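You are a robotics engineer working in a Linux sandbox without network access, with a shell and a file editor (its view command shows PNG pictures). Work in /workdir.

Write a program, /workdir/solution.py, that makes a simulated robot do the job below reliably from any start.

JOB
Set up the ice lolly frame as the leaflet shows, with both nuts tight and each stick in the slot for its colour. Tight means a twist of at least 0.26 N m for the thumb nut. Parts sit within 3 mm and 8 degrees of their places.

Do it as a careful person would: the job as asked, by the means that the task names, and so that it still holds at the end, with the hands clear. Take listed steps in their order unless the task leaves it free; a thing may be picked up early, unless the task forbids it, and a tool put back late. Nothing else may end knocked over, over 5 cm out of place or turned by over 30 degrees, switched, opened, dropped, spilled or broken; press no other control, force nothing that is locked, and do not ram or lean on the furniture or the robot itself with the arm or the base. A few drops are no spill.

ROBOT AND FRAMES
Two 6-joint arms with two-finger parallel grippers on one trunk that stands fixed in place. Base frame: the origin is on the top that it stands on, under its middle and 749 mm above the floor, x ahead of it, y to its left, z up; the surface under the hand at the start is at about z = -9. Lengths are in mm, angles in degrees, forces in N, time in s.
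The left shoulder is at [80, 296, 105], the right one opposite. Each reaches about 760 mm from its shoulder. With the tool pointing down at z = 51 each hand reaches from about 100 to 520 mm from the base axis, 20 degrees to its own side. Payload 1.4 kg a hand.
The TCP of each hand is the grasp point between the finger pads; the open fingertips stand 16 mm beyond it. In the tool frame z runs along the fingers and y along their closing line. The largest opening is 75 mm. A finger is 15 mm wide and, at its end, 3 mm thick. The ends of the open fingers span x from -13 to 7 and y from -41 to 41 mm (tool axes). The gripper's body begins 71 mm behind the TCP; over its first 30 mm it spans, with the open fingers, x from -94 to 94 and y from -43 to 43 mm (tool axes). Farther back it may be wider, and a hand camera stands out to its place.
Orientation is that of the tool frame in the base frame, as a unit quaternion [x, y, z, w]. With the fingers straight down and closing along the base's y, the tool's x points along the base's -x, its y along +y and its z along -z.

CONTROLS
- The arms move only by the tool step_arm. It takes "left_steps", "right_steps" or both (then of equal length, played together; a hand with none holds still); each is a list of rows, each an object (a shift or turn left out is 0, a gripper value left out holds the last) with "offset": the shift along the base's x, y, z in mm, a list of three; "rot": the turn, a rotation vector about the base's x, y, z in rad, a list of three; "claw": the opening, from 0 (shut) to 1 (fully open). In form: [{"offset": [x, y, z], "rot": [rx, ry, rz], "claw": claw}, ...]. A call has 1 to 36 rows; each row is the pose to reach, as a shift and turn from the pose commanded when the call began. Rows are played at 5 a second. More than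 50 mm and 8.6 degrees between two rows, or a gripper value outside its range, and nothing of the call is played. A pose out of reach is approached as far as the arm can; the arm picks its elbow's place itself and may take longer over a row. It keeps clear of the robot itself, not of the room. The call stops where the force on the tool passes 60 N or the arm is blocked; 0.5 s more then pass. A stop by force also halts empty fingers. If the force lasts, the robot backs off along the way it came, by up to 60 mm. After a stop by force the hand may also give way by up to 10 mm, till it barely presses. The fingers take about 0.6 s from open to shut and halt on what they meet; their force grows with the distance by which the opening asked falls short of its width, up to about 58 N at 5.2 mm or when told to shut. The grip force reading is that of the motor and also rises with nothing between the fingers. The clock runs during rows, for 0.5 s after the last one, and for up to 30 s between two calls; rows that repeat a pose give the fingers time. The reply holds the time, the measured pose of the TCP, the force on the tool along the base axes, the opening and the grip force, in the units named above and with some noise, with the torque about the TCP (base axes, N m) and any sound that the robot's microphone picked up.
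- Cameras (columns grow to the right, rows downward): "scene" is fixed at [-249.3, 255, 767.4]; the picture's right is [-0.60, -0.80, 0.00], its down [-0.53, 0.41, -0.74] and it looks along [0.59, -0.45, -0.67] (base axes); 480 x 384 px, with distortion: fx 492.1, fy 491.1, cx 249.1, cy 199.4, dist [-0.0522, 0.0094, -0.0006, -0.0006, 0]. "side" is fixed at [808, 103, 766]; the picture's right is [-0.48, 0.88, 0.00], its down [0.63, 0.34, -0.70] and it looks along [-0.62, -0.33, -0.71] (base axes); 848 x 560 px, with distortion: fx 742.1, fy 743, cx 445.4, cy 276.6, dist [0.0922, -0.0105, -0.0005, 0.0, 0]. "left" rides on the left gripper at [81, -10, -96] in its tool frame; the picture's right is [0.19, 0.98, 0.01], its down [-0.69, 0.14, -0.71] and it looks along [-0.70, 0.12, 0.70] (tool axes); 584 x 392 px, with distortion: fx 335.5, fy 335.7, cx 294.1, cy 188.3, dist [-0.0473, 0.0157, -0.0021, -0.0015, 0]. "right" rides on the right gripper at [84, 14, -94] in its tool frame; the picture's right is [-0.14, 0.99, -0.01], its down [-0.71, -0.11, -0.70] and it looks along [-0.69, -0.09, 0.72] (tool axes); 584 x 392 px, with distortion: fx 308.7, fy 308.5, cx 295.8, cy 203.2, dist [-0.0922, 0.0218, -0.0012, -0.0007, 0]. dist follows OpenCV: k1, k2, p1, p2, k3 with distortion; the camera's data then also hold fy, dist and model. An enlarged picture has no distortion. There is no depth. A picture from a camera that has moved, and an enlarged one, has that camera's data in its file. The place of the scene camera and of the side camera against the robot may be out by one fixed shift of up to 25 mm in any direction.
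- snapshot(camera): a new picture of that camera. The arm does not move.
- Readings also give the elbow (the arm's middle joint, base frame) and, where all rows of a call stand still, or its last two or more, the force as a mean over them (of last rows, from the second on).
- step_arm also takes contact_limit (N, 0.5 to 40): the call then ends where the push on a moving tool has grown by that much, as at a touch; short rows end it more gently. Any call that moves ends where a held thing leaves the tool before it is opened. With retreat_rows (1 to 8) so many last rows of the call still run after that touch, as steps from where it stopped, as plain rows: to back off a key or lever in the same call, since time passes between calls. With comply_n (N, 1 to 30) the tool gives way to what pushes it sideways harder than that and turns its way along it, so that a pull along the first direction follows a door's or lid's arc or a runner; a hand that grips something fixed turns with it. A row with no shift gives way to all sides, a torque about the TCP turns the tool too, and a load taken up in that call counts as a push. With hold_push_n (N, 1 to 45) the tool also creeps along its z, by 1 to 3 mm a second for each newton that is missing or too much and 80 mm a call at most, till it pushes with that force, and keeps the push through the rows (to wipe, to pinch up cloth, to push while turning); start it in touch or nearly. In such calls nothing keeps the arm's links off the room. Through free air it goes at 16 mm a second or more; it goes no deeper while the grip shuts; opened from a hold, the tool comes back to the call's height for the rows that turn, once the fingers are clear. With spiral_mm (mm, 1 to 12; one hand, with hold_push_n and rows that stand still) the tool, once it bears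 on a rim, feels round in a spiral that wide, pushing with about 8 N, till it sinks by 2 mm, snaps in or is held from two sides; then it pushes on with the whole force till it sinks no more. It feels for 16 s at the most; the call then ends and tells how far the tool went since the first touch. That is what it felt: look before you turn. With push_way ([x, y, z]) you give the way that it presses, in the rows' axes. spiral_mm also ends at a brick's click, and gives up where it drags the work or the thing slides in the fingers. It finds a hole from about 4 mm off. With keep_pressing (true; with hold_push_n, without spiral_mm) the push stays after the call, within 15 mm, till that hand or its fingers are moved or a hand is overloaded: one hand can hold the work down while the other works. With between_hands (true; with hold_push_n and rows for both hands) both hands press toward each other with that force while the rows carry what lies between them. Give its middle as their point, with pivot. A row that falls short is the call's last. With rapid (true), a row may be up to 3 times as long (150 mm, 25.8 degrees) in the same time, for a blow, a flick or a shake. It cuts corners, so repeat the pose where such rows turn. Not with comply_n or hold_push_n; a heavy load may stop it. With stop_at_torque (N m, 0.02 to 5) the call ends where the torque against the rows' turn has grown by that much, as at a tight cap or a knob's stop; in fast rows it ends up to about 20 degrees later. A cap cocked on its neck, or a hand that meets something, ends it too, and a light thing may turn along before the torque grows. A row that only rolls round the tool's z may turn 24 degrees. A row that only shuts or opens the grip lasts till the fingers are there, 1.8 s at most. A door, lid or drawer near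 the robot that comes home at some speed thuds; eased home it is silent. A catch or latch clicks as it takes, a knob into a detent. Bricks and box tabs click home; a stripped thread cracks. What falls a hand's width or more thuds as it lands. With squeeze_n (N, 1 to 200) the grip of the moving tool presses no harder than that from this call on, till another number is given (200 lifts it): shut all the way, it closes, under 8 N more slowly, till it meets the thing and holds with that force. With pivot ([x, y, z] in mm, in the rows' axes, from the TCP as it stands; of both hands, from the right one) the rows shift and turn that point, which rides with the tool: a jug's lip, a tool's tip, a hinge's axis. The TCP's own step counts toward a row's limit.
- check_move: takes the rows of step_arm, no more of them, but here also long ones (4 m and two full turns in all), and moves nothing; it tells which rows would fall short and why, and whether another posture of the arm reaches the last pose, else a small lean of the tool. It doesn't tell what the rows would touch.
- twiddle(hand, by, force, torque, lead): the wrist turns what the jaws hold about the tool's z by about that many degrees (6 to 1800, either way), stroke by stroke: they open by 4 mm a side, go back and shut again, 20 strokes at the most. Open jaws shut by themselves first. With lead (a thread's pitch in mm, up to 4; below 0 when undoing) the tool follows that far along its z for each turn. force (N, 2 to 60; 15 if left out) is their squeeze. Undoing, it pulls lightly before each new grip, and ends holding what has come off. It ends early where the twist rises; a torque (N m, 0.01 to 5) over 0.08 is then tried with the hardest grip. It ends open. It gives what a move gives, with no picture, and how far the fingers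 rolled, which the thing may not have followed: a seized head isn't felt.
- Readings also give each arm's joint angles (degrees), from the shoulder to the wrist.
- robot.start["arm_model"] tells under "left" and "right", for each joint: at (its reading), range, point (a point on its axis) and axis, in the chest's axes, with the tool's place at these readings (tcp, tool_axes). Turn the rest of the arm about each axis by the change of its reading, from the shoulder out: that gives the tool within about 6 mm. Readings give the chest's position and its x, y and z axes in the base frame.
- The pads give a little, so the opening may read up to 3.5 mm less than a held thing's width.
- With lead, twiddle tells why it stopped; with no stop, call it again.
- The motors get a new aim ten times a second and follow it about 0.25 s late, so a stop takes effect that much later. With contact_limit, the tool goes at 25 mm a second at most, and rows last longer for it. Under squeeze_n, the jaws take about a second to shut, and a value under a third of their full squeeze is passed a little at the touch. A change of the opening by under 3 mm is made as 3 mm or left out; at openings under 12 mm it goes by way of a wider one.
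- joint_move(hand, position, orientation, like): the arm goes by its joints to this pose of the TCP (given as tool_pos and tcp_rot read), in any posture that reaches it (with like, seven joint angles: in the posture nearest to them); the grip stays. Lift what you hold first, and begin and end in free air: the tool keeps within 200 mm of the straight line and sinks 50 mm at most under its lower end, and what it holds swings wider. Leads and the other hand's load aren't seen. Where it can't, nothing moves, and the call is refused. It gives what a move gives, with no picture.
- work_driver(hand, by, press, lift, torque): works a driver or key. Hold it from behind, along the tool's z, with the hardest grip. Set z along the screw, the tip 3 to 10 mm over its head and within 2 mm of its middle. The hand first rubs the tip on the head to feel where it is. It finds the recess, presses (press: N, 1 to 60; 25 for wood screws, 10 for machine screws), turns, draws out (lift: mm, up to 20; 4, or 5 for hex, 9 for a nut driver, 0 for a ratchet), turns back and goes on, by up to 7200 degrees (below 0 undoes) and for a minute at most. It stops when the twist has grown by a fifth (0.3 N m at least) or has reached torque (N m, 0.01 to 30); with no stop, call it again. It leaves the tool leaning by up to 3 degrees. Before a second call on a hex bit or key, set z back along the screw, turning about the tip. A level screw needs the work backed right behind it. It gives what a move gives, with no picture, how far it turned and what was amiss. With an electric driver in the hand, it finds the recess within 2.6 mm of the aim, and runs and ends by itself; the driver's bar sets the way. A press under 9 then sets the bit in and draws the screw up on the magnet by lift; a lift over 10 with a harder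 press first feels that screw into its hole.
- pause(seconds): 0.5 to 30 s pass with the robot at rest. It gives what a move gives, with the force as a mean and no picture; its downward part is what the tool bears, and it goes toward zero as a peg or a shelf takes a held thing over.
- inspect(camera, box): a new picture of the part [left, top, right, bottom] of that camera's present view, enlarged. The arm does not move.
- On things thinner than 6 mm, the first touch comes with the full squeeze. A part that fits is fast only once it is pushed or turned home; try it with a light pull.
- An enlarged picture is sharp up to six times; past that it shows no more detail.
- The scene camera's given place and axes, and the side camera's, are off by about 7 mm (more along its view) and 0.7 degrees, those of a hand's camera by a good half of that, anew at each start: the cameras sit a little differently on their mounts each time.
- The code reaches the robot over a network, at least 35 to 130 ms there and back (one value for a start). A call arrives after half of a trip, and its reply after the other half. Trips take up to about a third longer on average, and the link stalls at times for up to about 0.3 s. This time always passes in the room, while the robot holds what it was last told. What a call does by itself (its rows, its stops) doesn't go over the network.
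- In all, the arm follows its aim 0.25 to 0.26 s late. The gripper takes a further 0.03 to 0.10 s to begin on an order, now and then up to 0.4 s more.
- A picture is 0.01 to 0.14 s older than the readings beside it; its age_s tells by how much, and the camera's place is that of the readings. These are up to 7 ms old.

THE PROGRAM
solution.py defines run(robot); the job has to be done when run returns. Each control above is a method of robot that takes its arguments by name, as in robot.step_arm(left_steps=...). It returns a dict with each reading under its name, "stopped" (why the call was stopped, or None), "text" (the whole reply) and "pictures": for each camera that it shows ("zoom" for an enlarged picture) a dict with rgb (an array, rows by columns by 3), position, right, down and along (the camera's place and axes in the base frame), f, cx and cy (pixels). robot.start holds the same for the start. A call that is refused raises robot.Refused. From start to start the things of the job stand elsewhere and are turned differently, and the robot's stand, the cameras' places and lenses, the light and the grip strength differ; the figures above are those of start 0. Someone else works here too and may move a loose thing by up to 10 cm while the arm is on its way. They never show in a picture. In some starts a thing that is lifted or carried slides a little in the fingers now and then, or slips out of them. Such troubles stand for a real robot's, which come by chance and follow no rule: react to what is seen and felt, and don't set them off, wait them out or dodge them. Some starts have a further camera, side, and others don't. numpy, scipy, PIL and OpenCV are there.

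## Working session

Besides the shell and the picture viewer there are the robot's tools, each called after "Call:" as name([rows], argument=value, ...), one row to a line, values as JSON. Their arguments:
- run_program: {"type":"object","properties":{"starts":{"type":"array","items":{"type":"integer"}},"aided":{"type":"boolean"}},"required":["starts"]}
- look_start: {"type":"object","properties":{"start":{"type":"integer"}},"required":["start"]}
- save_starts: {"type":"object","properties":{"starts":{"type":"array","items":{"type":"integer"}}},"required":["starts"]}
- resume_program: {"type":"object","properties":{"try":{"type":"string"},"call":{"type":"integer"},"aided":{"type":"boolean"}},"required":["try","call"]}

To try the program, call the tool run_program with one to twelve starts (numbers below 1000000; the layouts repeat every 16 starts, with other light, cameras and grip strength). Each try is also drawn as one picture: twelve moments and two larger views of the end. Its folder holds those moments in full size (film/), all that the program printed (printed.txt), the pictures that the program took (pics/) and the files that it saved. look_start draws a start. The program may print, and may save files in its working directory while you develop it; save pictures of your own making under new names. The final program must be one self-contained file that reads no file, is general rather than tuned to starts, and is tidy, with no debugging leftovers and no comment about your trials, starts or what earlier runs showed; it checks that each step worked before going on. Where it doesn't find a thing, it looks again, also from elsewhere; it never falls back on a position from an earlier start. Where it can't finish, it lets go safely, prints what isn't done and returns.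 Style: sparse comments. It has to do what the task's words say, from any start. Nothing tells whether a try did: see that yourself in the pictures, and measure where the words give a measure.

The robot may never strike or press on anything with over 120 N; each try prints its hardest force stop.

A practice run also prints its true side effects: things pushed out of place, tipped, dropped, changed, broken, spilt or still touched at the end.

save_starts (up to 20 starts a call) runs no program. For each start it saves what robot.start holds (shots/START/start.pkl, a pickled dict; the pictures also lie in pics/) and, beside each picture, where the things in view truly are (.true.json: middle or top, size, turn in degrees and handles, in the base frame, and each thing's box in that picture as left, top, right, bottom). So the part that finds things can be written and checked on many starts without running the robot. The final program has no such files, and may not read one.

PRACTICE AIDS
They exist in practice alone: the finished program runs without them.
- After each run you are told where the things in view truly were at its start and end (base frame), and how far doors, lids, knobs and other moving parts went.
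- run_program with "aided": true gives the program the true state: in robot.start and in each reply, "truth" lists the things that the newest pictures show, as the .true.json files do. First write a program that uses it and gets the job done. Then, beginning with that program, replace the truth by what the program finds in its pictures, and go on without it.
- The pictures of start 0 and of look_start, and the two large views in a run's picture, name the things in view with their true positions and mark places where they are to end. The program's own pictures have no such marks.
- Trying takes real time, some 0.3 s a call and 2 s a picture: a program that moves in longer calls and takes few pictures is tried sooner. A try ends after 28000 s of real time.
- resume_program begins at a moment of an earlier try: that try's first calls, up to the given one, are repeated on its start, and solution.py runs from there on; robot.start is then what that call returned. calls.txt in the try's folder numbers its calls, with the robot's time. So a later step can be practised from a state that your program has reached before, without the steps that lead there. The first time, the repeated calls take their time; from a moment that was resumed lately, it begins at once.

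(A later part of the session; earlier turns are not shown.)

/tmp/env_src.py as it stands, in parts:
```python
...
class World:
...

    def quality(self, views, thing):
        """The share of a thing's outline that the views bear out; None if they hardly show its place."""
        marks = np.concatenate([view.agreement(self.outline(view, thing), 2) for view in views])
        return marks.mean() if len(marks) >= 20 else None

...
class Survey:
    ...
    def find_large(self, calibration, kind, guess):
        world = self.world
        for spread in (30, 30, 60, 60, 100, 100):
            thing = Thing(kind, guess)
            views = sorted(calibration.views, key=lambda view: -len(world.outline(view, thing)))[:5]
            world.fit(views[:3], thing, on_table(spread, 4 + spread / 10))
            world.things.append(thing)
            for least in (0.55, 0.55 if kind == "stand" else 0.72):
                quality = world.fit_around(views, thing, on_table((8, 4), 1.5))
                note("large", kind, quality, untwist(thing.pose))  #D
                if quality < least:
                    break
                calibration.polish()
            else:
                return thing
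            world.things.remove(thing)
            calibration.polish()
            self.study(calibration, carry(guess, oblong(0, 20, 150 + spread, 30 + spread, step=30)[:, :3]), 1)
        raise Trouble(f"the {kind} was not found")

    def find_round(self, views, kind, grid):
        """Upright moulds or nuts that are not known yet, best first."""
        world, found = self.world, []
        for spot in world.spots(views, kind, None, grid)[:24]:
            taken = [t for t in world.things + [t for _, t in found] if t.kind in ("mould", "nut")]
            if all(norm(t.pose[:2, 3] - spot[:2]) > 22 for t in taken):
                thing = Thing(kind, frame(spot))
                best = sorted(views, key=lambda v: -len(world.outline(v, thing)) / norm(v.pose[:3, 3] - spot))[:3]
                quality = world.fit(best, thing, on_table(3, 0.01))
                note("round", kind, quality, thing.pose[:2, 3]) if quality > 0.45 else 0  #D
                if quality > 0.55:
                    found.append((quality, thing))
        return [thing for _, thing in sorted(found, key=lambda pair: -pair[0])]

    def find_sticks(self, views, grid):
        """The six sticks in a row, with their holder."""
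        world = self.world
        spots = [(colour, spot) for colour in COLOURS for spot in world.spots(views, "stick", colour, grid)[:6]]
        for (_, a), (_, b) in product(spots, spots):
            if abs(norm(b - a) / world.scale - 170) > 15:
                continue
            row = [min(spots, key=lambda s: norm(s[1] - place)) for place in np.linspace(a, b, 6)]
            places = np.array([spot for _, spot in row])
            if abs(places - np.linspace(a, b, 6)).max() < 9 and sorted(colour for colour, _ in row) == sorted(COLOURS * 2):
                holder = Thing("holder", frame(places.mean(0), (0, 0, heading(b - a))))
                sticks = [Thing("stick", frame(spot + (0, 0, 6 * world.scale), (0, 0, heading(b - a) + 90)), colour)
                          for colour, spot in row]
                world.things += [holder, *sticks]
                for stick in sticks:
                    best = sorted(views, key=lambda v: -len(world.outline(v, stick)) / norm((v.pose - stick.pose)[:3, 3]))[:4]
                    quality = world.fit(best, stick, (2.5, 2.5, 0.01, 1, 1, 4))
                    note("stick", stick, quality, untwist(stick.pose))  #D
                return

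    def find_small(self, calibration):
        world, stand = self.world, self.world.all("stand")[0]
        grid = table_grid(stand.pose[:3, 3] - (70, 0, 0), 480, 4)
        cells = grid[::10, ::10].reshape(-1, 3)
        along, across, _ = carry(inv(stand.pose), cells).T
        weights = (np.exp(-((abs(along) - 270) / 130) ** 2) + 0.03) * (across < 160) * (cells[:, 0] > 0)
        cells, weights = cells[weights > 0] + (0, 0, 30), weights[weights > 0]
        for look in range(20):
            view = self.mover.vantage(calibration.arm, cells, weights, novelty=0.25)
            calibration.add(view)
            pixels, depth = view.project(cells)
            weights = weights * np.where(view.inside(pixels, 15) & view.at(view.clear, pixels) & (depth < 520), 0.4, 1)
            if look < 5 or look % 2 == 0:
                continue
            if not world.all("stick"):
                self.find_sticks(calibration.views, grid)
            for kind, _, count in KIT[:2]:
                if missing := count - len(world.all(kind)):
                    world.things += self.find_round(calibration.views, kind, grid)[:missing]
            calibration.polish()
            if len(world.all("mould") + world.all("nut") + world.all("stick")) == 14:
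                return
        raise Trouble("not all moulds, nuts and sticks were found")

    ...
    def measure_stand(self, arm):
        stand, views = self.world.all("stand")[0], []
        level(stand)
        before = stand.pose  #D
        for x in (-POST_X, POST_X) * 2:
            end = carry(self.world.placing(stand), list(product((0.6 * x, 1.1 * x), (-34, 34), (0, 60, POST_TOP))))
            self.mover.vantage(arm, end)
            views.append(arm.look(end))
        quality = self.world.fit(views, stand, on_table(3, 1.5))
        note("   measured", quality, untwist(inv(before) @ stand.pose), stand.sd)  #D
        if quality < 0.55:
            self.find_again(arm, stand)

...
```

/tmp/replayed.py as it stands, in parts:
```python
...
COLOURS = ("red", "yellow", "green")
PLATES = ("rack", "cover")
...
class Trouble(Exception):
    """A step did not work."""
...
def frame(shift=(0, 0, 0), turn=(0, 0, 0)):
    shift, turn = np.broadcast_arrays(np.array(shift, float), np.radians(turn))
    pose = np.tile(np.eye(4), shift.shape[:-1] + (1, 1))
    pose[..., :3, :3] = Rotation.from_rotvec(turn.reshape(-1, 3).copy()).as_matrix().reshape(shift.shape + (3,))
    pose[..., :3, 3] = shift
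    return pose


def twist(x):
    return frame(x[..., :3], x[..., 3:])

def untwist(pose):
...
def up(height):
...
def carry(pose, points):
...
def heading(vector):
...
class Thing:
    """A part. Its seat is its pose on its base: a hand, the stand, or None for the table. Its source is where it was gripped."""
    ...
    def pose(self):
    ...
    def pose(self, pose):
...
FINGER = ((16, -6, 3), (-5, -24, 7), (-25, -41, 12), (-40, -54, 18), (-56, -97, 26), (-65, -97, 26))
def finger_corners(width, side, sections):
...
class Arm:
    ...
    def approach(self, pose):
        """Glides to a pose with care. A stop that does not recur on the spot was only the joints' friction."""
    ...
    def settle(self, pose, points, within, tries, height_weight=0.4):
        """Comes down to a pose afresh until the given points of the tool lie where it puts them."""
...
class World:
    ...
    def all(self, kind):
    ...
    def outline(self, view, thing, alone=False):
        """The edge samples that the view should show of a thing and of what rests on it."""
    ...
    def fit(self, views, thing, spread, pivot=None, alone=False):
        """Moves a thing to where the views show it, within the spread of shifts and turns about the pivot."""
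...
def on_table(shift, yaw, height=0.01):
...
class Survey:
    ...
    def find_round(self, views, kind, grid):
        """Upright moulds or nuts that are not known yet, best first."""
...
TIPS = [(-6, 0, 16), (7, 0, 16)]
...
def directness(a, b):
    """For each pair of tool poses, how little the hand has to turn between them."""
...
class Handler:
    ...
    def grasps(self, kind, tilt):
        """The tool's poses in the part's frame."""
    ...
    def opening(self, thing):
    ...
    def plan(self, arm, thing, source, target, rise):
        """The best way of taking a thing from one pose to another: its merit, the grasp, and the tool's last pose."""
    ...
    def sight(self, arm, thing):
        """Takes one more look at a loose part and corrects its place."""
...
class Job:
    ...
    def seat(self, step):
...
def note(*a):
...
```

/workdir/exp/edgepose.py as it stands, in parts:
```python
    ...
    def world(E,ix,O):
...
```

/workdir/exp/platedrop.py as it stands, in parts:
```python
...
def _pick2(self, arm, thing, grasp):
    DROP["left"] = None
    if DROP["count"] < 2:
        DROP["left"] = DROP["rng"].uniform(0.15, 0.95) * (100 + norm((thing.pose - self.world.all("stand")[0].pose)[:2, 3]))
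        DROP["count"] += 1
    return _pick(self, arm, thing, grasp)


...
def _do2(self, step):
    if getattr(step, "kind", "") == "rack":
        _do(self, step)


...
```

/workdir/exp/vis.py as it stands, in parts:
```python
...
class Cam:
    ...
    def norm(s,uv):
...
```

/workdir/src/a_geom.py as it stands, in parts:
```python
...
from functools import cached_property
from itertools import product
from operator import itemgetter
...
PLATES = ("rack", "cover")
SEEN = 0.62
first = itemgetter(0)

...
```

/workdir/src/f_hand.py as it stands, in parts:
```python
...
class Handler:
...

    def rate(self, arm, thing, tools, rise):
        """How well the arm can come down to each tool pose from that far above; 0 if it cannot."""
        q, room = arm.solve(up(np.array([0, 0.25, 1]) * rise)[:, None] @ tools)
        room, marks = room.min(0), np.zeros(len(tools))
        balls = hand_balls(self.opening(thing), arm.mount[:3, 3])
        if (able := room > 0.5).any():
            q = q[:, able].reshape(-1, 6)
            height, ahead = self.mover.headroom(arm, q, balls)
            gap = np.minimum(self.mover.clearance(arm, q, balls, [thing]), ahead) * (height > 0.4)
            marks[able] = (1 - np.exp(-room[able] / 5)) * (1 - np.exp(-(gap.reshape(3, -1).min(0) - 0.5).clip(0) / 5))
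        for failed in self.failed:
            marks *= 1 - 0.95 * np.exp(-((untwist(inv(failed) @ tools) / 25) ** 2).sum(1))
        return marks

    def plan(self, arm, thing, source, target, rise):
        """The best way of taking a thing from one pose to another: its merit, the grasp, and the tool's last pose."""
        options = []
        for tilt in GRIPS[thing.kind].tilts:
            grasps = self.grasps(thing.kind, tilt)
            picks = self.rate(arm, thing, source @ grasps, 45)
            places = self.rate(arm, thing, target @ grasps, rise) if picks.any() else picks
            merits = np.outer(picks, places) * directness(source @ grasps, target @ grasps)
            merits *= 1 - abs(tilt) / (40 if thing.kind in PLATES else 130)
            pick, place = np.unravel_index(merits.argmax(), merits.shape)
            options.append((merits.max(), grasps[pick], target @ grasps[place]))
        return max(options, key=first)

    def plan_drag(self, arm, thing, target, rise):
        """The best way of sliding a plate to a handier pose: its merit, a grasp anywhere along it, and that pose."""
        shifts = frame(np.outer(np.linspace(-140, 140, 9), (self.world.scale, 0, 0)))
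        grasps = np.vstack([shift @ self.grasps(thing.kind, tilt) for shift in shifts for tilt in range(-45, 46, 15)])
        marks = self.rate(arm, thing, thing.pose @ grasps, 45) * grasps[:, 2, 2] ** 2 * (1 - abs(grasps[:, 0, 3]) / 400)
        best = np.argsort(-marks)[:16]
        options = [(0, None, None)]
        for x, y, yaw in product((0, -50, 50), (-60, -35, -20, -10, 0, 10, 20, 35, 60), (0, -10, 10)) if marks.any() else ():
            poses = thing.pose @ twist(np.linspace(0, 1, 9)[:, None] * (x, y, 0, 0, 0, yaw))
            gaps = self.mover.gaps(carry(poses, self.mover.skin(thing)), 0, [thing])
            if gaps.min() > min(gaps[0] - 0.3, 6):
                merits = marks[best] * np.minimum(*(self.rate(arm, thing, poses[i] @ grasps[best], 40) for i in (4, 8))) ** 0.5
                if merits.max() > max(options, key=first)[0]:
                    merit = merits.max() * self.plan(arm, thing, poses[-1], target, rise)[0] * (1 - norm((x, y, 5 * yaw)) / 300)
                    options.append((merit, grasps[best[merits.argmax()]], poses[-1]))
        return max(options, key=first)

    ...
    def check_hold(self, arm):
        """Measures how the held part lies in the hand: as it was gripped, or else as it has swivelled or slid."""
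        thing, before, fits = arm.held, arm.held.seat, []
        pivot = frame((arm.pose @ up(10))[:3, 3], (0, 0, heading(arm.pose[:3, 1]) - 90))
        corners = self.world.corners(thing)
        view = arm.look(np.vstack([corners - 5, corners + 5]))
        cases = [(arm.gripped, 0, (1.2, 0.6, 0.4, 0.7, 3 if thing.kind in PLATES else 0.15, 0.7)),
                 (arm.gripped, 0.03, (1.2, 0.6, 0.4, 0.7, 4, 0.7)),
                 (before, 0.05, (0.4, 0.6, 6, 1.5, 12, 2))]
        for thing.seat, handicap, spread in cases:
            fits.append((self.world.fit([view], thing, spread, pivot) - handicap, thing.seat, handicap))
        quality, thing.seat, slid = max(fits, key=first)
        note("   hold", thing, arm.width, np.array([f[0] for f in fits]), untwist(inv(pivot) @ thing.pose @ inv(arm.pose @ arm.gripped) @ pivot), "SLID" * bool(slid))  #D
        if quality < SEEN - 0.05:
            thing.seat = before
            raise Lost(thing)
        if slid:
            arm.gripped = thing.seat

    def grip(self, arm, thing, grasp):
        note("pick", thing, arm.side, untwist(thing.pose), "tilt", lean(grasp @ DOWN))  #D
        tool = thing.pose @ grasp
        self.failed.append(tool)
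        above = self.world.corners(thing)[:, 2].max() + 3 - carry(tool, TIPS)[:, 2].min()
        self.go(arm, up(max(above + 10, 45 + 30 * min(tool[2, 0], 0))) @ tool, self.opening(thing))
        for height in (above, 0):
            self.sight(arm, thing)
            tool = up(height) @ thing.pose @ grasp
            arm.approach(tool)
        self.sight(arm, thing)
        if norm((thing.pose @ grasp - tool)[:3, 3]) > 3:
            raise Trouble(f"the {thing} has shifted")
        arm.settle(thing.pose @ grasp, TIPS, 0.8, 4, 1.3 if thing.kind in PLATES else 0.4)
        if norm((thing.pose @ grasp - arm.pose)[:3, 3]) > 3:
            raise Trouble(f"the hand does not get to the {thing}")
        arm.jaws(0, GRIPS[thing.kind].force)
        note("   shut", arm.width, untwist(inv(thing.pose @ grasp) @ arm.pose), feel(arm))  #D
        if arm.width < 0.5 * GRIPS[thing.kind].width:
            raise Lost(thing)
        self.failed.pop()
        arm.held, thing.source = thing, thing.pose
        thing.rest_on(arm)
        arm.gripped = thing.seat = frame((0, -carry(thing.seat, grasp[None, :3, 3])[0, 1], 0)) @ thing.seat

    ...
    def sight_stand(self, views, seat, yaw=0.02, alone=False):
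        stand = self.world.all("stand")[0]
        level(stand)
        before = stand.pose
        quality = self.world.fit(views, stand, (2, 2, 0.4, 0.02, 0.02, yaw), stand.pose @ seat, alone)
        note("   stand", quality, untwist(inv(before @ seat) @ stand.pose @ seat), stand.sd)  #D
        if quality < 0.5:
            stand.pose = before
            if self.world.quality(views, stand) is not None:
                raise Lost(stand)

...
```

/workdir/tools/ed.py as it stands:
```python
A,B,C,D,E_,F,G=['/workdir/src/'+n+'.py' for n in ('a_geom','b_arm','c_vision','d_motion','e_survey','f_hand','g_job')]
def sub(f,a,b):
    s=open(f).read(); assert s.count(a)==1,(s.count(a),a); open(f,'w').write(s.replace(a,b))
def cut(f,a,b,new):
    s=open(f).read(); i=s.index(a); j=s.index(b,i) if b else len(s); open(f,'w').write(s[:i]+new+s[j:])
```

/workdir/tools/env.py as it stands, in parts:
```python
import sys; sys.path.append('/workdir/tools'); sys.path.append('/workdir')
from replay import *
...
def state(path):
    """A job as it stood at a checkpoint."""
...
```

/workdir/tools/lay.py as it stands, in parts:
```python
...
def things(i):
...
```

```bash
cd /workdir && export OMP_NUM_THREADS=1 && cat > /tmp/e3.py <<'E'
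import sys; sys.path.append('/workdir/tools')
from ed import *
sub(F,'''    def rate(self, arm''','''    def above_table(self, thing, tools):
        """The tool poses, raised a little where a fingertip would touch the table."""
        tips = [corner for side in (-1, 1) for corner in finger_corners(self.opening(thing), side, FINGER[:1])]
        return up(np.clip(1.1 - carry(tools, tips)[..., 2].min(-1), 0, 5 if thing.kind in PLATES else 9)) @ tools

    def rate(self, arm''')
cut(F,'''            picks = self.rate(arm, thing, source''','''        return max(options, key=first)

    def plan_drag''','''            tools = self.above_table(thing, source @ grasps)
            picks = self.rate(arm, thing, tools, 45)
            places = self.rate(arm, thing, target @ grasps, rise) if picks.any() else picks
            merits = np.outer(picks, places) * directness(tools, target @ grasps)
            merits *= 1 - abs(tilt) / (40 if thing.kind in PLATES else 130)
            pick, place = np.unravel_index(merits.argmax(), merits.shape)
            options.append((merits.max(), inv(source) @ tools[pick], target @ grasps[place]))
''')
sub(F,'''        marks = self.rate(arm, thing, thing.pose @ grasps, 45) * grasps''','''        grasps = inv(thing.pose) @ self.above_table(thing, thing.pose @ grasps)
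        marks = self.rate(arm, thing, thing.pose @ grasps, 45) * grasps''')
sub(F,'''            tool = up(height) @ thing.pose @ grasp
            arm.approach(tool)
        self.sight(arm, thing)
        if norm((thing.pose @ grasp - tool)[:3, 3]) > 3:
            raise Trouble(f"the {thing} has shifted")
        arm.settle(thing.pose @ grasp, TIPS, 0.8, 4, 1.3 if thing.kind in PLATES else 0.4)
        if norm((thing.pose @ grasp - arm.pose)[:3, 3]) > 3:''','''            tool = up(height) @ self.above_table(thing, thing.pose @ grasp)
            arm.approach(tool)
        self.sight(arm, thing)
        tool, before = self.above_table(thing, thing.pose @ grasp), tool
        if norm((tool - before)[:3, 3]) > 3:
            raise Trouble(f"the {thing} has shifted")
        arm.settle(tool, TIPS, 0.8, 4, 1.3 if thing.kind in PLATES else 0.4)
        if norm((tool - arm.pose)[:3, 3]) > 3:''')
sub(F,'''        if quality < SEEN - 0.05:
            thing.seat''','''        if quality < GLIMPSED:
            thing.seat''')
sub(F,'''        if quality < 0.5:
            stand.pose''','''        if quality < GLIMPSED:
            stand.pose''')
sub(A,'''SEEN = 0.62
''','''# Shares of a part's outline that a picture has to bear out.
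SEEN, GLIMPSED = 0.62, 0.47
''')
sub(E_,'''        if quality < 0.55:
            self.find_again''','''        if quality < GLIMPSED:
            self.find_again''')
sub(E_,'''(0.55, 0.55 if kind == "stand" else 0.72)''','''(0.52, 0.54 if kind == "stand" else 0.7)''')
sub(E_,'''    def find_round(self, views, kind, grid):''','''    def find_round(self, views, kind, grid, least):''')
sub(E_,'''                if quality > 0.55:
                    found.append((quality, thing))''','''                if quality > least:
                    found.append((quality, thing))''')
sub(E_,'''self.find_round(calibration.views, kind, grid)[:missing]''','''self.find_round(calibration.views, kind, grid, 0.6 - look / 200)[:missing]''')
cut(E_,'''        for (_, a), (_, b) in product(spots, spots):''','''    def find_small''','''        evenly = 34 * world.scale * (np.arange(6) - 2.5)
        for (_, a), (_, b) in combinations(spots, 2):
            colours, places = zip(*(min(spots, key=lambda s: norm(s[1] - place)) for place in np.linspace(a, b, 6)))
            holder = Thing("holder", frame(np.mean(places, 0), (0, 0, heading(evenly @ places))))
            poses = holder.pose @ frame([(x, 0, 6 * world.scale) for x in evenly], (0, 0, 90))
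            if abs(poses[:, :3, 3] - places).max() > 13 or sorted(colours) != sorted(COLOURS * 2):
                continue
            sticks, qualities = [Thing("stick", pose, colour) for pose, colour in zip(poses, colours)], []
            world.things += [holder, *sticks]
            for stick in sticks:
                qualities.append(world.fit(world.best_views(views, stick, 4), stick, (2.5, 2.5, 0.01, 1, 1, 4)))
                note("stick", stick, qualities[-1], untwist(stick.pose))  #D
            if np.mean(qualities) > GLIMPSED:
                feet = np.array([stick.pose[:3, 3] * (1, 1, 0) for stick in sticks])
                holder.pose = frame(feet.mean(0), (0, 0, heading(evenly @ feet)))
                return
            del world.things[-7:]

''')
sub(E_,'''                best = sorted(views, key=lambda v: -len(world.outline(v, thing)) / norm(v.pose[:3, 3] - spot))[:3]
                quality = world.fit(best, thing, on_table(3, 0.01))''','''                quality = world.fit(world.best_views(views, thing, 3), thing, on_table(3, 0.01))''')
sub(C,'''    def quality(self, views, thing):''','''    def best_views(self, views, thing, count):
        return sorted(views, key=lambda view: -len(self.outline(view, thing)) / norm((view.pose - thing.pose)[:3, 3]))[:count]

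    def quality(self, views, thing):''')
sub(A,'from itertools import product','from itertools import combinations, product')
E
python3 /tmp/e3.py && python3 tools/lint.py; cat > /tmp/t5.py <<'E'
import sys; sys.path.append('/workdir/tools')
from env import *
for f,x in (('022_start19/state_52',[319.83,169.28,4.98,8.58,-12.11,-108.36]),('022_start20/state_45',[219.97,-222.08,4.1,7.67,-9.56,-104.9]),('022_start28/state_87',[250.2,-243.93,6.43,13.21,-13.94,-96.62])):
    job=state(f'runs/{f}.pkl'); w=job.world; h=job.handler; arm=job.arm
    rack,stand=w.all('rack')[0],w.all('stand')[0]; st=job.todo[0]; rack.pose=twist(np.array(x)); t=time.time()
    print(f,h.plan(arm,rack,rack.pose,stand.pose@job.seat(st),60)[0],h.plan_drag(arm,rack,stand.pose@job.seat(st),60)[0],time.time()-t)
E
python3 /tmp/t5.py; python3 tools/replay.py /workdir/runs/022_start26 43 new | tail -16 | cut -c1-100
```

```text
never used []
unknown attrs []
1835 lines; long: [914, 1492, 1500, 1707]
022_start19/state_52 0.5819109872353392 0.3776778520698582 0.8188517093658447
022_start20/state_45 0.5078947698239825 0.35255742667095447 3.3806114196777344
022_start28/state_87 0.6094481402424563 0.506220021836294 0.4184689521789551
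38 calib view 12 568 0.89 [-1.82 -0.31 -0.97  0.05  0.09 -0.15]
42 stick red stick 0.71 [ 234.09 -420.38    6.22    0.45   -0.55   89.91]
42 stick red stick 0.72 [ 269.33 -420.47    6.22   -0.03   -0.02   90.82]
42 stick green stick 0.64 [ 305.07 -420.18    6.22   -0.47    0.39   90.96]
42 stick green stick 0.71 [ 339.35 -418.89    6.22    0.18    0.64   90.98]
42 stick yellow stick 0.67 [ 375.97 -418.22    6.22   -1.01   -0.15   91.44]
42 stick yellow stick 0.65 [ 410.25 -416.28    6.22    0.27   -0.13   92.24]
42 round mould 0.72 [213.83   1.3 ]
42 round mould 0.64 [282.77  21.07]
42 round mould 0.61 [409.16  23.42]
42 round mould 0.68 [126.14  38.97]
42 round mould 0.59 [397.56 127.09]
42 round nut 0.72 [ 292.31 -501.36]
42 round nut 0.77 [ 235.93 -511.72]
43 real 19.65 cpu 19.64
end
```

```bash
cd /workdir && sed -e 's/if DROP\["count"\] < 2:/if DROP["count"] < 1 and thing.kind == "cover":/' -e 's/uniform(0.15, 0.95) \* (100/uniform(0.25, 0.9) * (100/' -e 's/if getattr(step, "kind", "") == "rack":/if True:/' exp/platedrop.py > exp/coverdrop.py && python3 build.py exp/coverdrop.py
```

```text
(no output)
```

Call:
run_program(starts=[15,3,33,34,54,61,57,62], aided=true)

```text
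start 15: the program ran to its end; ended at 1268 s after 764 calls; force stops 0; side effects: none; picture: runs/023_start15/film.png
truly, at the start (base frame, mm): mould stand middle [321.0, 146.0, 54.0], turned -97.0 degrees; mould rack middle [201.0, 157.0, -2.0], turned -99.0 degrees; slotted cover middle [425.0, 136.0, -2.0], turned -97.0 degrees; lolly mould middle [230.0, 366.0, 34.0], turned -80.0 degrees; green stick middle [269.0, -65.0, 52.0], turned -96.0 degrees; lolly mould middle [189.0, 463.0, 34.0], turned -101.0 degrees; yellow stick middle [342.0, -73.0, 52.0], turned -96.0 degrees; lolly mould middle [291.0, 357.0, 34.0], turned -95.0 degrees; red stick middle [197.0, -57.0, 52.0], turned -96.0 degrees; lolly mould middle [322.0, 458.0, 34.0], turned -92.0 degrees; red stick middle [233.0, -61.0, 52.0], turned -96.0 degrees; lolly mould middle [430.0, 346.0, 34.0], turned -110.0 degrees; yellow stick middle [378.0, -77.0, 52.0], turned -96.0 degrees; lolly mould middle [367.0, 384.0, 34.0], turned -97.0 degrees; green stick middle [306.0, -69.0, 52.0], turned -96.0 degrees; thumb nut middle [148.0, -116.0, 1.0], turned -101.0 degrees
truly, at the end (base frame, mm): mould stand middle [320.0, 146.0, 54.0], turned -97.0 degrees; mould rack middle [320.0, 146.0, 66.0], turned -97.0 degrees; slotted cover middle [321.0, 147.0, 95.0], turned -97.0 degrees; lolly mould middle [306.0, 34.0, 49.0], turned -105.0 degrees; green stick middle [334.0, 258.0, 88.0], turned -97.0 degrees; lolly mould middle [328.0, 212.0, 49.0], turned -107.0 degrees; yellow stick middle [329.0, 214.0, 88.0], turned -97.0 degrees; lolly mould middle [311.0, 79.0, 49.0], turned -110.0 degrees; red stick middle [323.0, 169.0, 88.0], turned -97.0 degrees; lolly mould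 middle [322.0, 167.0, 49.0], turned -114.0 degrees; red stick middle [318.0, 125.0, 88.0], turned -97.0 degrees; lolly mould middle [333.0, 257.0, 49.0], turned -126.0 degrees; yellow stick middle [313.0, 80.0, 88.0], turned -97.0 degrees; lolly mould middle [317.0, 123.0, 49.0], turned -117.0 degrees; green stick middle [308.0, 35.0, 88.0], turned -97.0 degrees; thumb nut middle [302.0, -6.0, 109.0], turned -125.0 degrees
The frame is set up.

start 3: the program ran to its end; ended at 1284 s after 759 calls; force stops 0; side effects: none; picture: runs/023_start3/film.png
truly, at the start (base frame, mm): mould stand middle [353.0, 108.0, 48.0], turned -106.0 degrees; mould rack middle [227.0, 152.0, -2.0], turned -110.0 degrees; slotted cover middle [446.0, 101.0, -2.0], turned -102.0 degrees; lolly mould middle [246.0, 366.0, 30.0], turned -114.0 degrees; red stick middle [194.0, -61.0, 46.0], turned -104.0 degrees; lolly mould middle [163.0, 368.0, 30.0], turned -127.0 degrees; green stick middle [257.0, -77.0, 46.0], turned -104.0 degrees; lolly mould middle [499.0, 304.0, 30.0], turned -112.0 degrees; yellow stick middle [320.0, -92.0, 46.0], turned -104.0 degrees; lolly mould middle [353.0, 335.0, 30.0], turned -74.0 degrees; yellow stick middle [351.0, -100.0, 46.0], turned -104.0 degrees; lolly mould middle [425.0, 300.0, 30.0], turned -117.0 degrees; green stick middle [288.0, -85.0, 46.0], turned -104.0 degrees; lolly mould middle [414.0, 388.0, 30.0], turned -83.0 degrees; red stick middle [226.0, -69.0, 46.0], turned -104.0 degrees; thumb nut middle [94.0, -75.0, 1.0], turned -116.0 degrees
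truly, at the end (base frame, mm): mould stand middle [353.0, 109.0, 48.0], turned -106.0 degrees; mould rack middle [353.0, 109.0, 59.0], turned -106.0 degrees; slotted cover middle [353.0, 109.0, 84.0], turned -106.0 degrees; lolly mould middle [324.0, 14.0, 43.0], turned -145.0 degrees; red stick middle [380.0, 205.0, 78.0], turned -106.0 degrees; lolly mould middle [369.0, 167.0, 43.0], turned -160.0 degrees; green stick middle [370.0, 167.0, 78.0], turned -107.0 degrees; lolly mould middle [379.0, 205.0, 43.0], turned -107.0 degrees; yellow stick middle [359.0, 129.0, 78.0], turned -108.0 degrees; lolly mould middle [336.0, 52.0, 43.0], turned -84.0 degrees; yellow stick middle [347.0, 91.0, 78.0], turned -105.0 degrees; lolly mould middle [347.0, 91.0, 43.0], turned -131.0 degrees; green stick middle [336.0, 52.0, 78.0], turned -106.0 degrees; lolly mould middle [359.0, 129.0, 43.0], turned -101.0 degrees; red stick middle [325.0, 14.0, 78.0], turned -106.0 degrees; thumb nut middle [390.0, 239.0, 97.0], turned -130.0 degrees
The frame is set up.

start 33: the program ran to its end; ended at 1278 s after 779 calls; force stops 0; side effects: none; picture: runs/023_start33/film.png
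truly, at the start (base frame, mm): mould stand middle [336.0, -172.0, 51.0], turned -87.0 degrees; mould rack middle [199.0, -177.0, 0.0], turned -99.0 degrees; slotted cover middle [438.0, -169.0, 0.0], turned -88.0 degrees; lolly mould middle [181.0, 10.0, 33.0], turned -83.0 degrees; red stick middle [253.0, -411.0, 50.0], turned -85.0 degrees; lolly mould middle [100.0, 53.0, 33.0], turned -74.0 degrees; green stick middle [319.0, -406.0, 50.0], turned -85.0 degrees; lolly mould middle [264.0, 21.0, 33.0], turned -97.0 degrees; yellow stick middle [384.0, -400.0, 50.0], turned -85.0 degrees; lolly mould middle [180.0, 79.0, 33.0], turned -94.0 degrees; yellow stick middle [417.0, -398.0, 50.0], turned -85.0 degrees; lolly mould middle [341.0, 31.0, 33.0], turned -77.0 degrees; green stick middle [351.0, -403.0, 50.0], turned -85.0 degrees; lolly mould middle [423.0, 36.0, 33.0], turned -58.0 degrees; red stick middle [286.0, -409.0, 50.0], turned -85.0 degrees; thumb nut middle [108.0, -467.0, 3.0], turned -92.0 degrees
truly, at the end (base frame, mm): mould stand middle [336.0, -172.0, 51.0], turned -87.0 degrees; mould rack middle [335.0, -173.0, 62.0], turned -87.0 degrees; slotted cover middle [336.0, -172.0, 88.0], turned -87.0 degrees; lolly mould middle [339.0, -275.0, 46.0], turned -90.0 degrees; red stick middle [331.0, -71.0, 81.0], turned -87.0 degrees; lolly mould middle [334.0, -153.0, 46.0], turned -78.0 degrees; green stick middle [333.0, -112.0, 81.0], turned -87.0 degrees; lolly mould middle [338.0, -234.0, 46.0], turned -94.0 degrees; yellow stick middle [337.0, -193.0, 81.0], turned -91.0 degrees; lolly mould middle [336.0, -194.0, 46.0], turned -95.0 degrees; yellow stick middle [334.0, -153.0, 81.0], turned -87.0 degrees; lolly mould middle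 [332.0, -113.0, 46.0], turned -83.0 degrees; green stick middle [338.0, -234.0, 81.0], turned -87.0 degrees; lolly mould middle [329.0, -72.0, 46.0], turned -47.0 degrees; red stick middle [340.0, -273.0, 81.0], turned -87.0 degrees; thumb nut middle [329.0, -34.0, 101.0], turned 147.0 degrees
The frame is set up.

start 34: the program ran to its end; ended at 1297 s after 787 calls; force stops 0; side effects: none; picture: runs/023_start34/film.png
truly, at the start (base frame, mm): mould stand middle [353.0, -184.0, 59.0], turned -85.0 degrees; mould rack middle [215.0, -189.0, 5.0], turned -75.0 degrees; slotted cover middle [442.0, -134.0, 5.0], turned -82.0 degrees; lolly mould middle [194.0, 17.0, 40.0], turned -78.0 degrees; green stick middle [322.0, -409.0, 58.0], turned -84.0 degrees; lolly mould middle [151.0, 81.0, 40.0], turned -85.0 degrees; yellow stick middle [390.0, -402.0, 58.0], turned -84.0 degrees; lolly mould middle [282.0, 22.0, 40.0], turned -96.0 degrees; red stick middle [252.0, -416.0, 58.0], turned -84.0 degrees; lolly mould middle [210.0, 114.0, 40.0], turned -73.0 degrees; red stick middle [285.0, -412.0, 58.0], turned -84.0 degrees; lolly mould middle [350.0, 44.0, 40.0], turned -88.0 degrees; yellow stick middle [428.0, -399.0, 58.0], turned -84.0 degrees; lolly mould middle [318.0, 113.0, 40.0], turned -81.0 degrees; green stick middle [355.0, -406.0, 58.0], turned -84.0 degrees; thumb nut middle [219.0, -489.0, 8.0], turned -82.0 degrees
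truly, at the end (base frame, mm): mould stand middle [351.0, -189.0, 59.0], turned -95.0 degrees; mould rack middle [351.0, -189.0, 71.0], turned -95.0 degrees; slotted cover middle [351.0, -188.0, 99.0], turned -95.0 degrees; lolly mould middle [342.0, -298.0, 54.0], turned -91.0 degrees; green stick middle [362.0, -80.0, 92.0], turned -96.0 degrees; lolly mould middle [346.0, -255.0, 54.0], turned -96.0 degrees; yellow stick middle [357.0, -123.0, 92.0], turned -95.0 degrees; lolly mould middle [349.0, -210.0, 54.0], turned -106.0 degrees; red stick middle [349.0, -209.0, 92.0], turned -96.0 degrees; lolly mould middle [354.0, -167.0, 54.0], turned -86.0 degrees; red stick middle [353.0, -166.0, 92.0], turned -95.0 degrees; lolly mould middle [358.0, -124.0, 54.0], turned -100.0 degrees; yellow stick middle [345.0, -253.0, 92.0], turned -96.0 degrees; lolly mould middle [362.0, -81.0, 54.0], turned -92.0 degrees; green stick middle [342.0, -297.0, 92.0], turned -95.0 degrees; thumb nut middle [364.0, -41.0, 113.0], turned -76.0 degrees
The frame is set up.

start 54: the program ran to its end; ended at 1153 s after 707 calls; force stops 0; side effects: none; picture: runs/023_start54/film.png
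truly, at the start (base frame, mm): mould stand middle [315.0, -207.0, 53.0], turned -87.0 degrees; mould rack middle [209.0, -203.0, -1.0], turned -94.0 degrees; slotted cover middle [401.0, -211.0, -1.0], turned -91.0 degrees; lolly mould middle [120.0, -33.0, 33.0], turned -109.0 degrees; yellow stick middle [317.0, -425.0, 51.0], turned -93.0 degrees; lolly mould middle [113.0, 37.0, 33.0], turned -120.0 degrees; green stick middle [248.0, -421.0, 51.0], turned -93.0 degrees; lolly mould middle [251.0, -1.0, 33.0], turned -112.0 degrees; red stick middle [178.0, -418.0, 51.0], turned -93.0 degrees; lolly mould middle [234.0, 68.0, 33.0], turned -103.0 degrees; red stick middle [213.0, -420.0, 51.0], turned -93.0 degrees; lolly mould middle [400.0, 26.0, 33.0], turned -101.0 degrees; green stick middle [282.0, -423.0, 51.0], turned -93.0 degrees; lolly mould middle [318.0, 102.0, 33.0], turned -115.0 degrees; yellow stick middle [352.0, -427.0, 51.0], turned -93.0 degrees; thumb nut middle [116.0, -485.0, 2.0], turned -80.0 degrees
truly, at the end (base frame, mm): mould stand middle [315.0, -207.0, 53.0], turned -87.0 degrees; mould rack middle [314.0, -207.0, 65.0], turned -87.0 degrees; slotted cover middle [315.0, -206.0, 92.0], turned -87.0 degrees; lolly mould middle [319.0, -314.0, 48.0], turned -116.0 degrees; yellow stick middle [319.0, -313.0, 85.0], turned -87.0 degrees; lolly mould middle [316.0, -228.0, 48.0], turned -137.0 degrees; green stick middle [312.0, -142.0, 85.0], turned -87.0 degrees; lolly mould middle [317.0, -271.0, 48.0], turned -122.0 degrees; red stick middle [316.0, -227.0, 85.0], turned -87.0 degrees; lolly mould middle [314.0, -185.0, 48.0], turned -102.0 degrees; red stick middle [314.0, -184.0, 85.0], turned -87.0 degrees; lolly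 mould middle [310.0, -100.0, 48.0], turned -102.0 degrees; green stick middle [317.0, -270.0, 85.0], turned -87.0 degrees; lolly mould middle [312.0, -143.0, 48.0], turned -112.0 degrees; yellow stick middle [310.0, -99.0, 85.0], turned -87.0 degrees; thumb nut middle [308.0, -61.0, 105.0], turned -72.0 degrees
The frame is set up.

start 61: the program ran to its end; ended at 205 s after 93 calls; force stops 0; side effects: none; picture: runs/023_start61/film.png
truly, at the start (base frame, mm): mould stand middle [290.0, -187.0, 54.0], turned -91.0 degrees; mould rack middle [195.0, -186.0, -1.0], turned -91.0 degrees; slotted cover middle [391.0, -186.0, -1.0], turned -92.0 degrees; lolly mould middle [68.0, -90.0, 34.0], turned -63.0 degrees; red stick middle [172.0, -398.0, 52.0], turned -95.0 degrees; lolly mould middle [110.0, -20.0, 34.0], turned -93.0 degrees; yellow stick middle [315.0, -410.0, 52.0], turned -95.0 degrees; lolly mould middle [388.0, 22.0, 34.0], turned -86.0 degrees; green stick middle [243.0, -404.0, 52.0], turned -95.0 degrees; lolly mould middle [231.0, 134.0, 34.0], turned -111.0 degrees; green stick middle [279.0, -407.0, 52.0], turned -95.0 degrees; lolly mould middle [297.0, 27.0, 34.0], turned -80.0 degrees; yellow stick middle [351.0, -414.0, 52.0], turned -95.0 degrees; lolly mould middle [215.0, 57.0, 34.0], turned -126.0 degrees; red stick middle [207.0, -401.0, 52.0], turned -95.0 degrees; thumb nut middle [148.0, -474.0, 2.0], turned -115.0 degrees
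truly, at the end (base frame, mm): mould stand middle [290.0, -187.0, 54.0], turned -91.0 degrees; mould rack middle [227.0, -166.0, -1.0], turned -90.0 degrees; slotted cover middle [391.0, -186.0, -1.0], turned -92.0 degrees; lolly mould middle [68.0, -90.0, 34.0], turned -63.0 degrees; red stick middle [172.0, -398.0, 52.0], turned -95.0 degrees; lolly mould middle [110.0, -20.0, 34.0], turned -93.0 degrees; yellow stick middle [315.0, -410.0, 52.0], turned -95.0 degrees; lolly mould middle [388.0, 22.0, 34.0], turned -86.0 degrees; green stick middle [243.0, -404.0, 52.0], turned -95.0 degrees; lolly mould middle [231.0, 134.0, 34.0], turned -111.0 degrees; green stick middle [279.0, -407.0, 52.0], turned -95.0 degrees; lolly mould middle [297.0, 27.0, 34.0], turned -80.0 degrees; yellow stick middle [351.0, -414.0, 52.0], turned -95.0 degrees; lolly mould middle [215.0, 57.0, 34.0], turned -126.0 degrees; red stick middle [207.0, -401.0, 52.0], turned -95.0 degrees; thumb nut middle [148.0, -474.0, 2.0], turned -115.0 degrees
Stopped: the rack cannot be taken up where it lies. Not done: rack (1), mould (6), cover (1), nut (2), tightening of the nuts (1), stick (6).

start 57: the program ran to its end; ended at 3518 s after 2886 calls; force stops 0; side effects: none; picture: runs/023_start57/film.png
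truly, at the start (base frame, mm): mould stand middle [335.0, -181.0, 48.0], turned -81.0 degrees; mould rack middle [244.0, -174.0, -2.0], turned -79.0 degrees; slotted cover middle [420.0, -159.0, -2.0], turned -82.0 degrees; lolly mould middle [204.0, 14.0, 30.0], turned -87.0 degrees; red stick middle [240.0, -389.0, 47.0], turned -90.0 degrees; lolly mould middle [111.0, -45.0, 30.0], turned -94.0 degrees; green stick middle [305.0, -389.0, 47.0], turned -90.0 degrees; lolly mould middle [292.0, 19.0, 30.0], turned -73.0 degrees; yellow stick middle [369.0, -390.0, 47.0], turned -90.0 degrees; lolly mould middle [246.0, 113.0, 30.0], turned -73.0 degrees; yellow stick middle [402.0, -390.0, 47.0], turned -90.0 degrees; lolly mould middle [414.0, 51.0, 30.0], turned -110.0 degrees; green stick middle [337.0, -389.0, 47.0], turned -90.0 degrees; lolly mould middle [311.0, 110.0, 30.0], turned -77.0 degrees; red stick middle [272.0, -389.0, 47.0], turned -90.0 degrees; thumb nut middle [160.0, -398.0, 1.0], turned -51.0 degrees
truly, at the end (base frame, mm): mould stand middle [335.0, -183.0, 48.0], turned -83.0 degrees; mould rack middle [335.0, -182.0, 59.0], turned -83.0 degrees; slotted cover middle [335.0, -182.0, 85.0], turned -83.0 degrees; lolly mould middle [342.0, -242.0, 44.0], turned -86.0 degrees; red stick middle [240.0, -389.0, 47.0], turned -90.0 degrees; lolly mould middle [348.0, -282.0, 43.0], turned -98.0 degrees; green stick middle [305.0, -389.0, 47.0], turned -90.0 degrees; lolly mould middle [338.0, -202.0, 44.0], turned -76.0 degrees; yellow stick middle [369.0, -390.0, 47.0], turned -90.0 degrees; lolly mould middle [332.0, -163.0, 44.0], turned -78.0 degrees; yellow stick middle [402.0, -390.0, 47.0], turned -90.0 degrees; lolly mould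 middle [323.0, -83.0, 44.0], turned -91.0 degrees; green stick middle [337.0, -389.0, 47.0], turned -90.0 degrees; lolly mould middle [328.0, -123.0, 44.0], turned -89.0 degrees; red stick middle [272.0, -389.0, 47.0], turned -90.0 degrees; thumb nut middle [353.0, -318.0, 97.0], turned -91.0 degrees
Stopped: the nut does not get tight. Not done: tightening of the nuts (1), stick (6).

start 62: the program ran to its end; ended at 437 s after 274 calls; force stops 0; side effects: lolly guide was dropped, not set down; picture: runs/023_start62/film.png
truly, at the start (base frame, mm): mould stand middle [315.0, -221.0, 55.0], turned -91.0 degrees; mould rack middle [221.0, -234.0, 1.0], turned -92.0 degrees; slotted cover middle [413.0, -195.0, 1.0], turned -89.0 degrees; lolly mould middle [81.0, -84.0, 36.0], turned -110.0 degrees; green stick middle [286.0, -443.0, 54.0], turned -91.0 degrees; lolly mould middle [163.0, -17.0, 36.0], turned -86.0 degrees; yellow stick middle [354.0, -444.0, 54.0], turned -91.0 degrees; lolly mould middle [225.0, -29.0, 36.0], turned -76.0 degrees; red stick middle [216.0, -442.0, 54.0], turned -91.0 degrees; lolly mould middle [279.0, 60.0, 36.0], turned -93.0 degrees; red stick middle [249.0, -442.0, 54.0], turned -91.0 degrees; lolly mould middle [287.0, -1.0, 36.0], turned -89.0 degrees; yellow stick middle [391.0, -445.0, 54.0], turned -91.0 degrees; lolly mould middle [389.0, 43.0, 36.0], turned -80.0 degrees; green stick middle [321.0, -444.0, 54.0], turned -91.0 degrees; thumb nut middle [121.0, -438.0, 4.0], turned -92.0 degrees
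truly, at the end (base frame, mm): mould stand middle [315.0, -221.0, 55.0], turned -91.0 degrees; mould rack middle [314.0, -222.0, 67.0], turned -91.0 degrees; slotted cover middle [440.0, -183.0, 1.0], turned -89.0 degrees; lolly mould middle [313.0, -330.0, 50.0], turned -121.0 degrees; green stick middle [286.0, -443.0, 54.0], turned -91.0 degrees; lolly mould middle [313.0, -244.0, 50.0], turned -92.0 degrees; yellow stick middle [354.0, -444.0, 54.0], turned -91.0 degrees; lolly mould middle [313.0, -287.0, 50.0], turned -61.0 degrees; red stick middle [216.0, -442.0, 54.0], turned -91.0 degrees; lolly mould middle [315.0, -158.0, 50.0], turned -98.0 degrees; red stick middle [249.0, -442.0, 54.0], turned -91.0 degrees; lolly mould middle [314.0, -201.0, 50.0], turned -105.0 degrees; yellow stick middle [391.0, -445.0, 54.0], turned -91.0 degrees; lolly mould middle [315.0, -115.0, 50.0], turned -75.0 degrees; green stick middle [321.0, -444.0, 54.0], turned -91.0 degrees; thumb nut middle [121.0, -438.0, 4.0], turned -92.0 degrees
Stopped: the cover cannot be taken up where it lies. Not done: cover (1), nut (2), tightening of the nuts (1), stick (6).
```

```bash
cd /workdir && ls runs | tail -30 && wc -l src/*
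```

```text
018_start4
018_start5
018_start6
018_start7
018_start8
020_start20
020_start21
020_start22
020_start25
020_start26
020_start27
020_start29
020_start30
021_start21
022_start19
022_start20
022_start21
022_start23
022_start24
022_start26
022_start28
022_start31
023_start15
023_start3
023_start33
023_start34
023_start54
023_start57
023_start61
023_start62
  268 src/a_geom.py
  199 src/b_arm.py
  372 src/c_vision.py
  134 src/d_motion.py
  277 src/e_survey.py
  417 src/f_hand.py
  213 src/g_job.py
 1880 total
```

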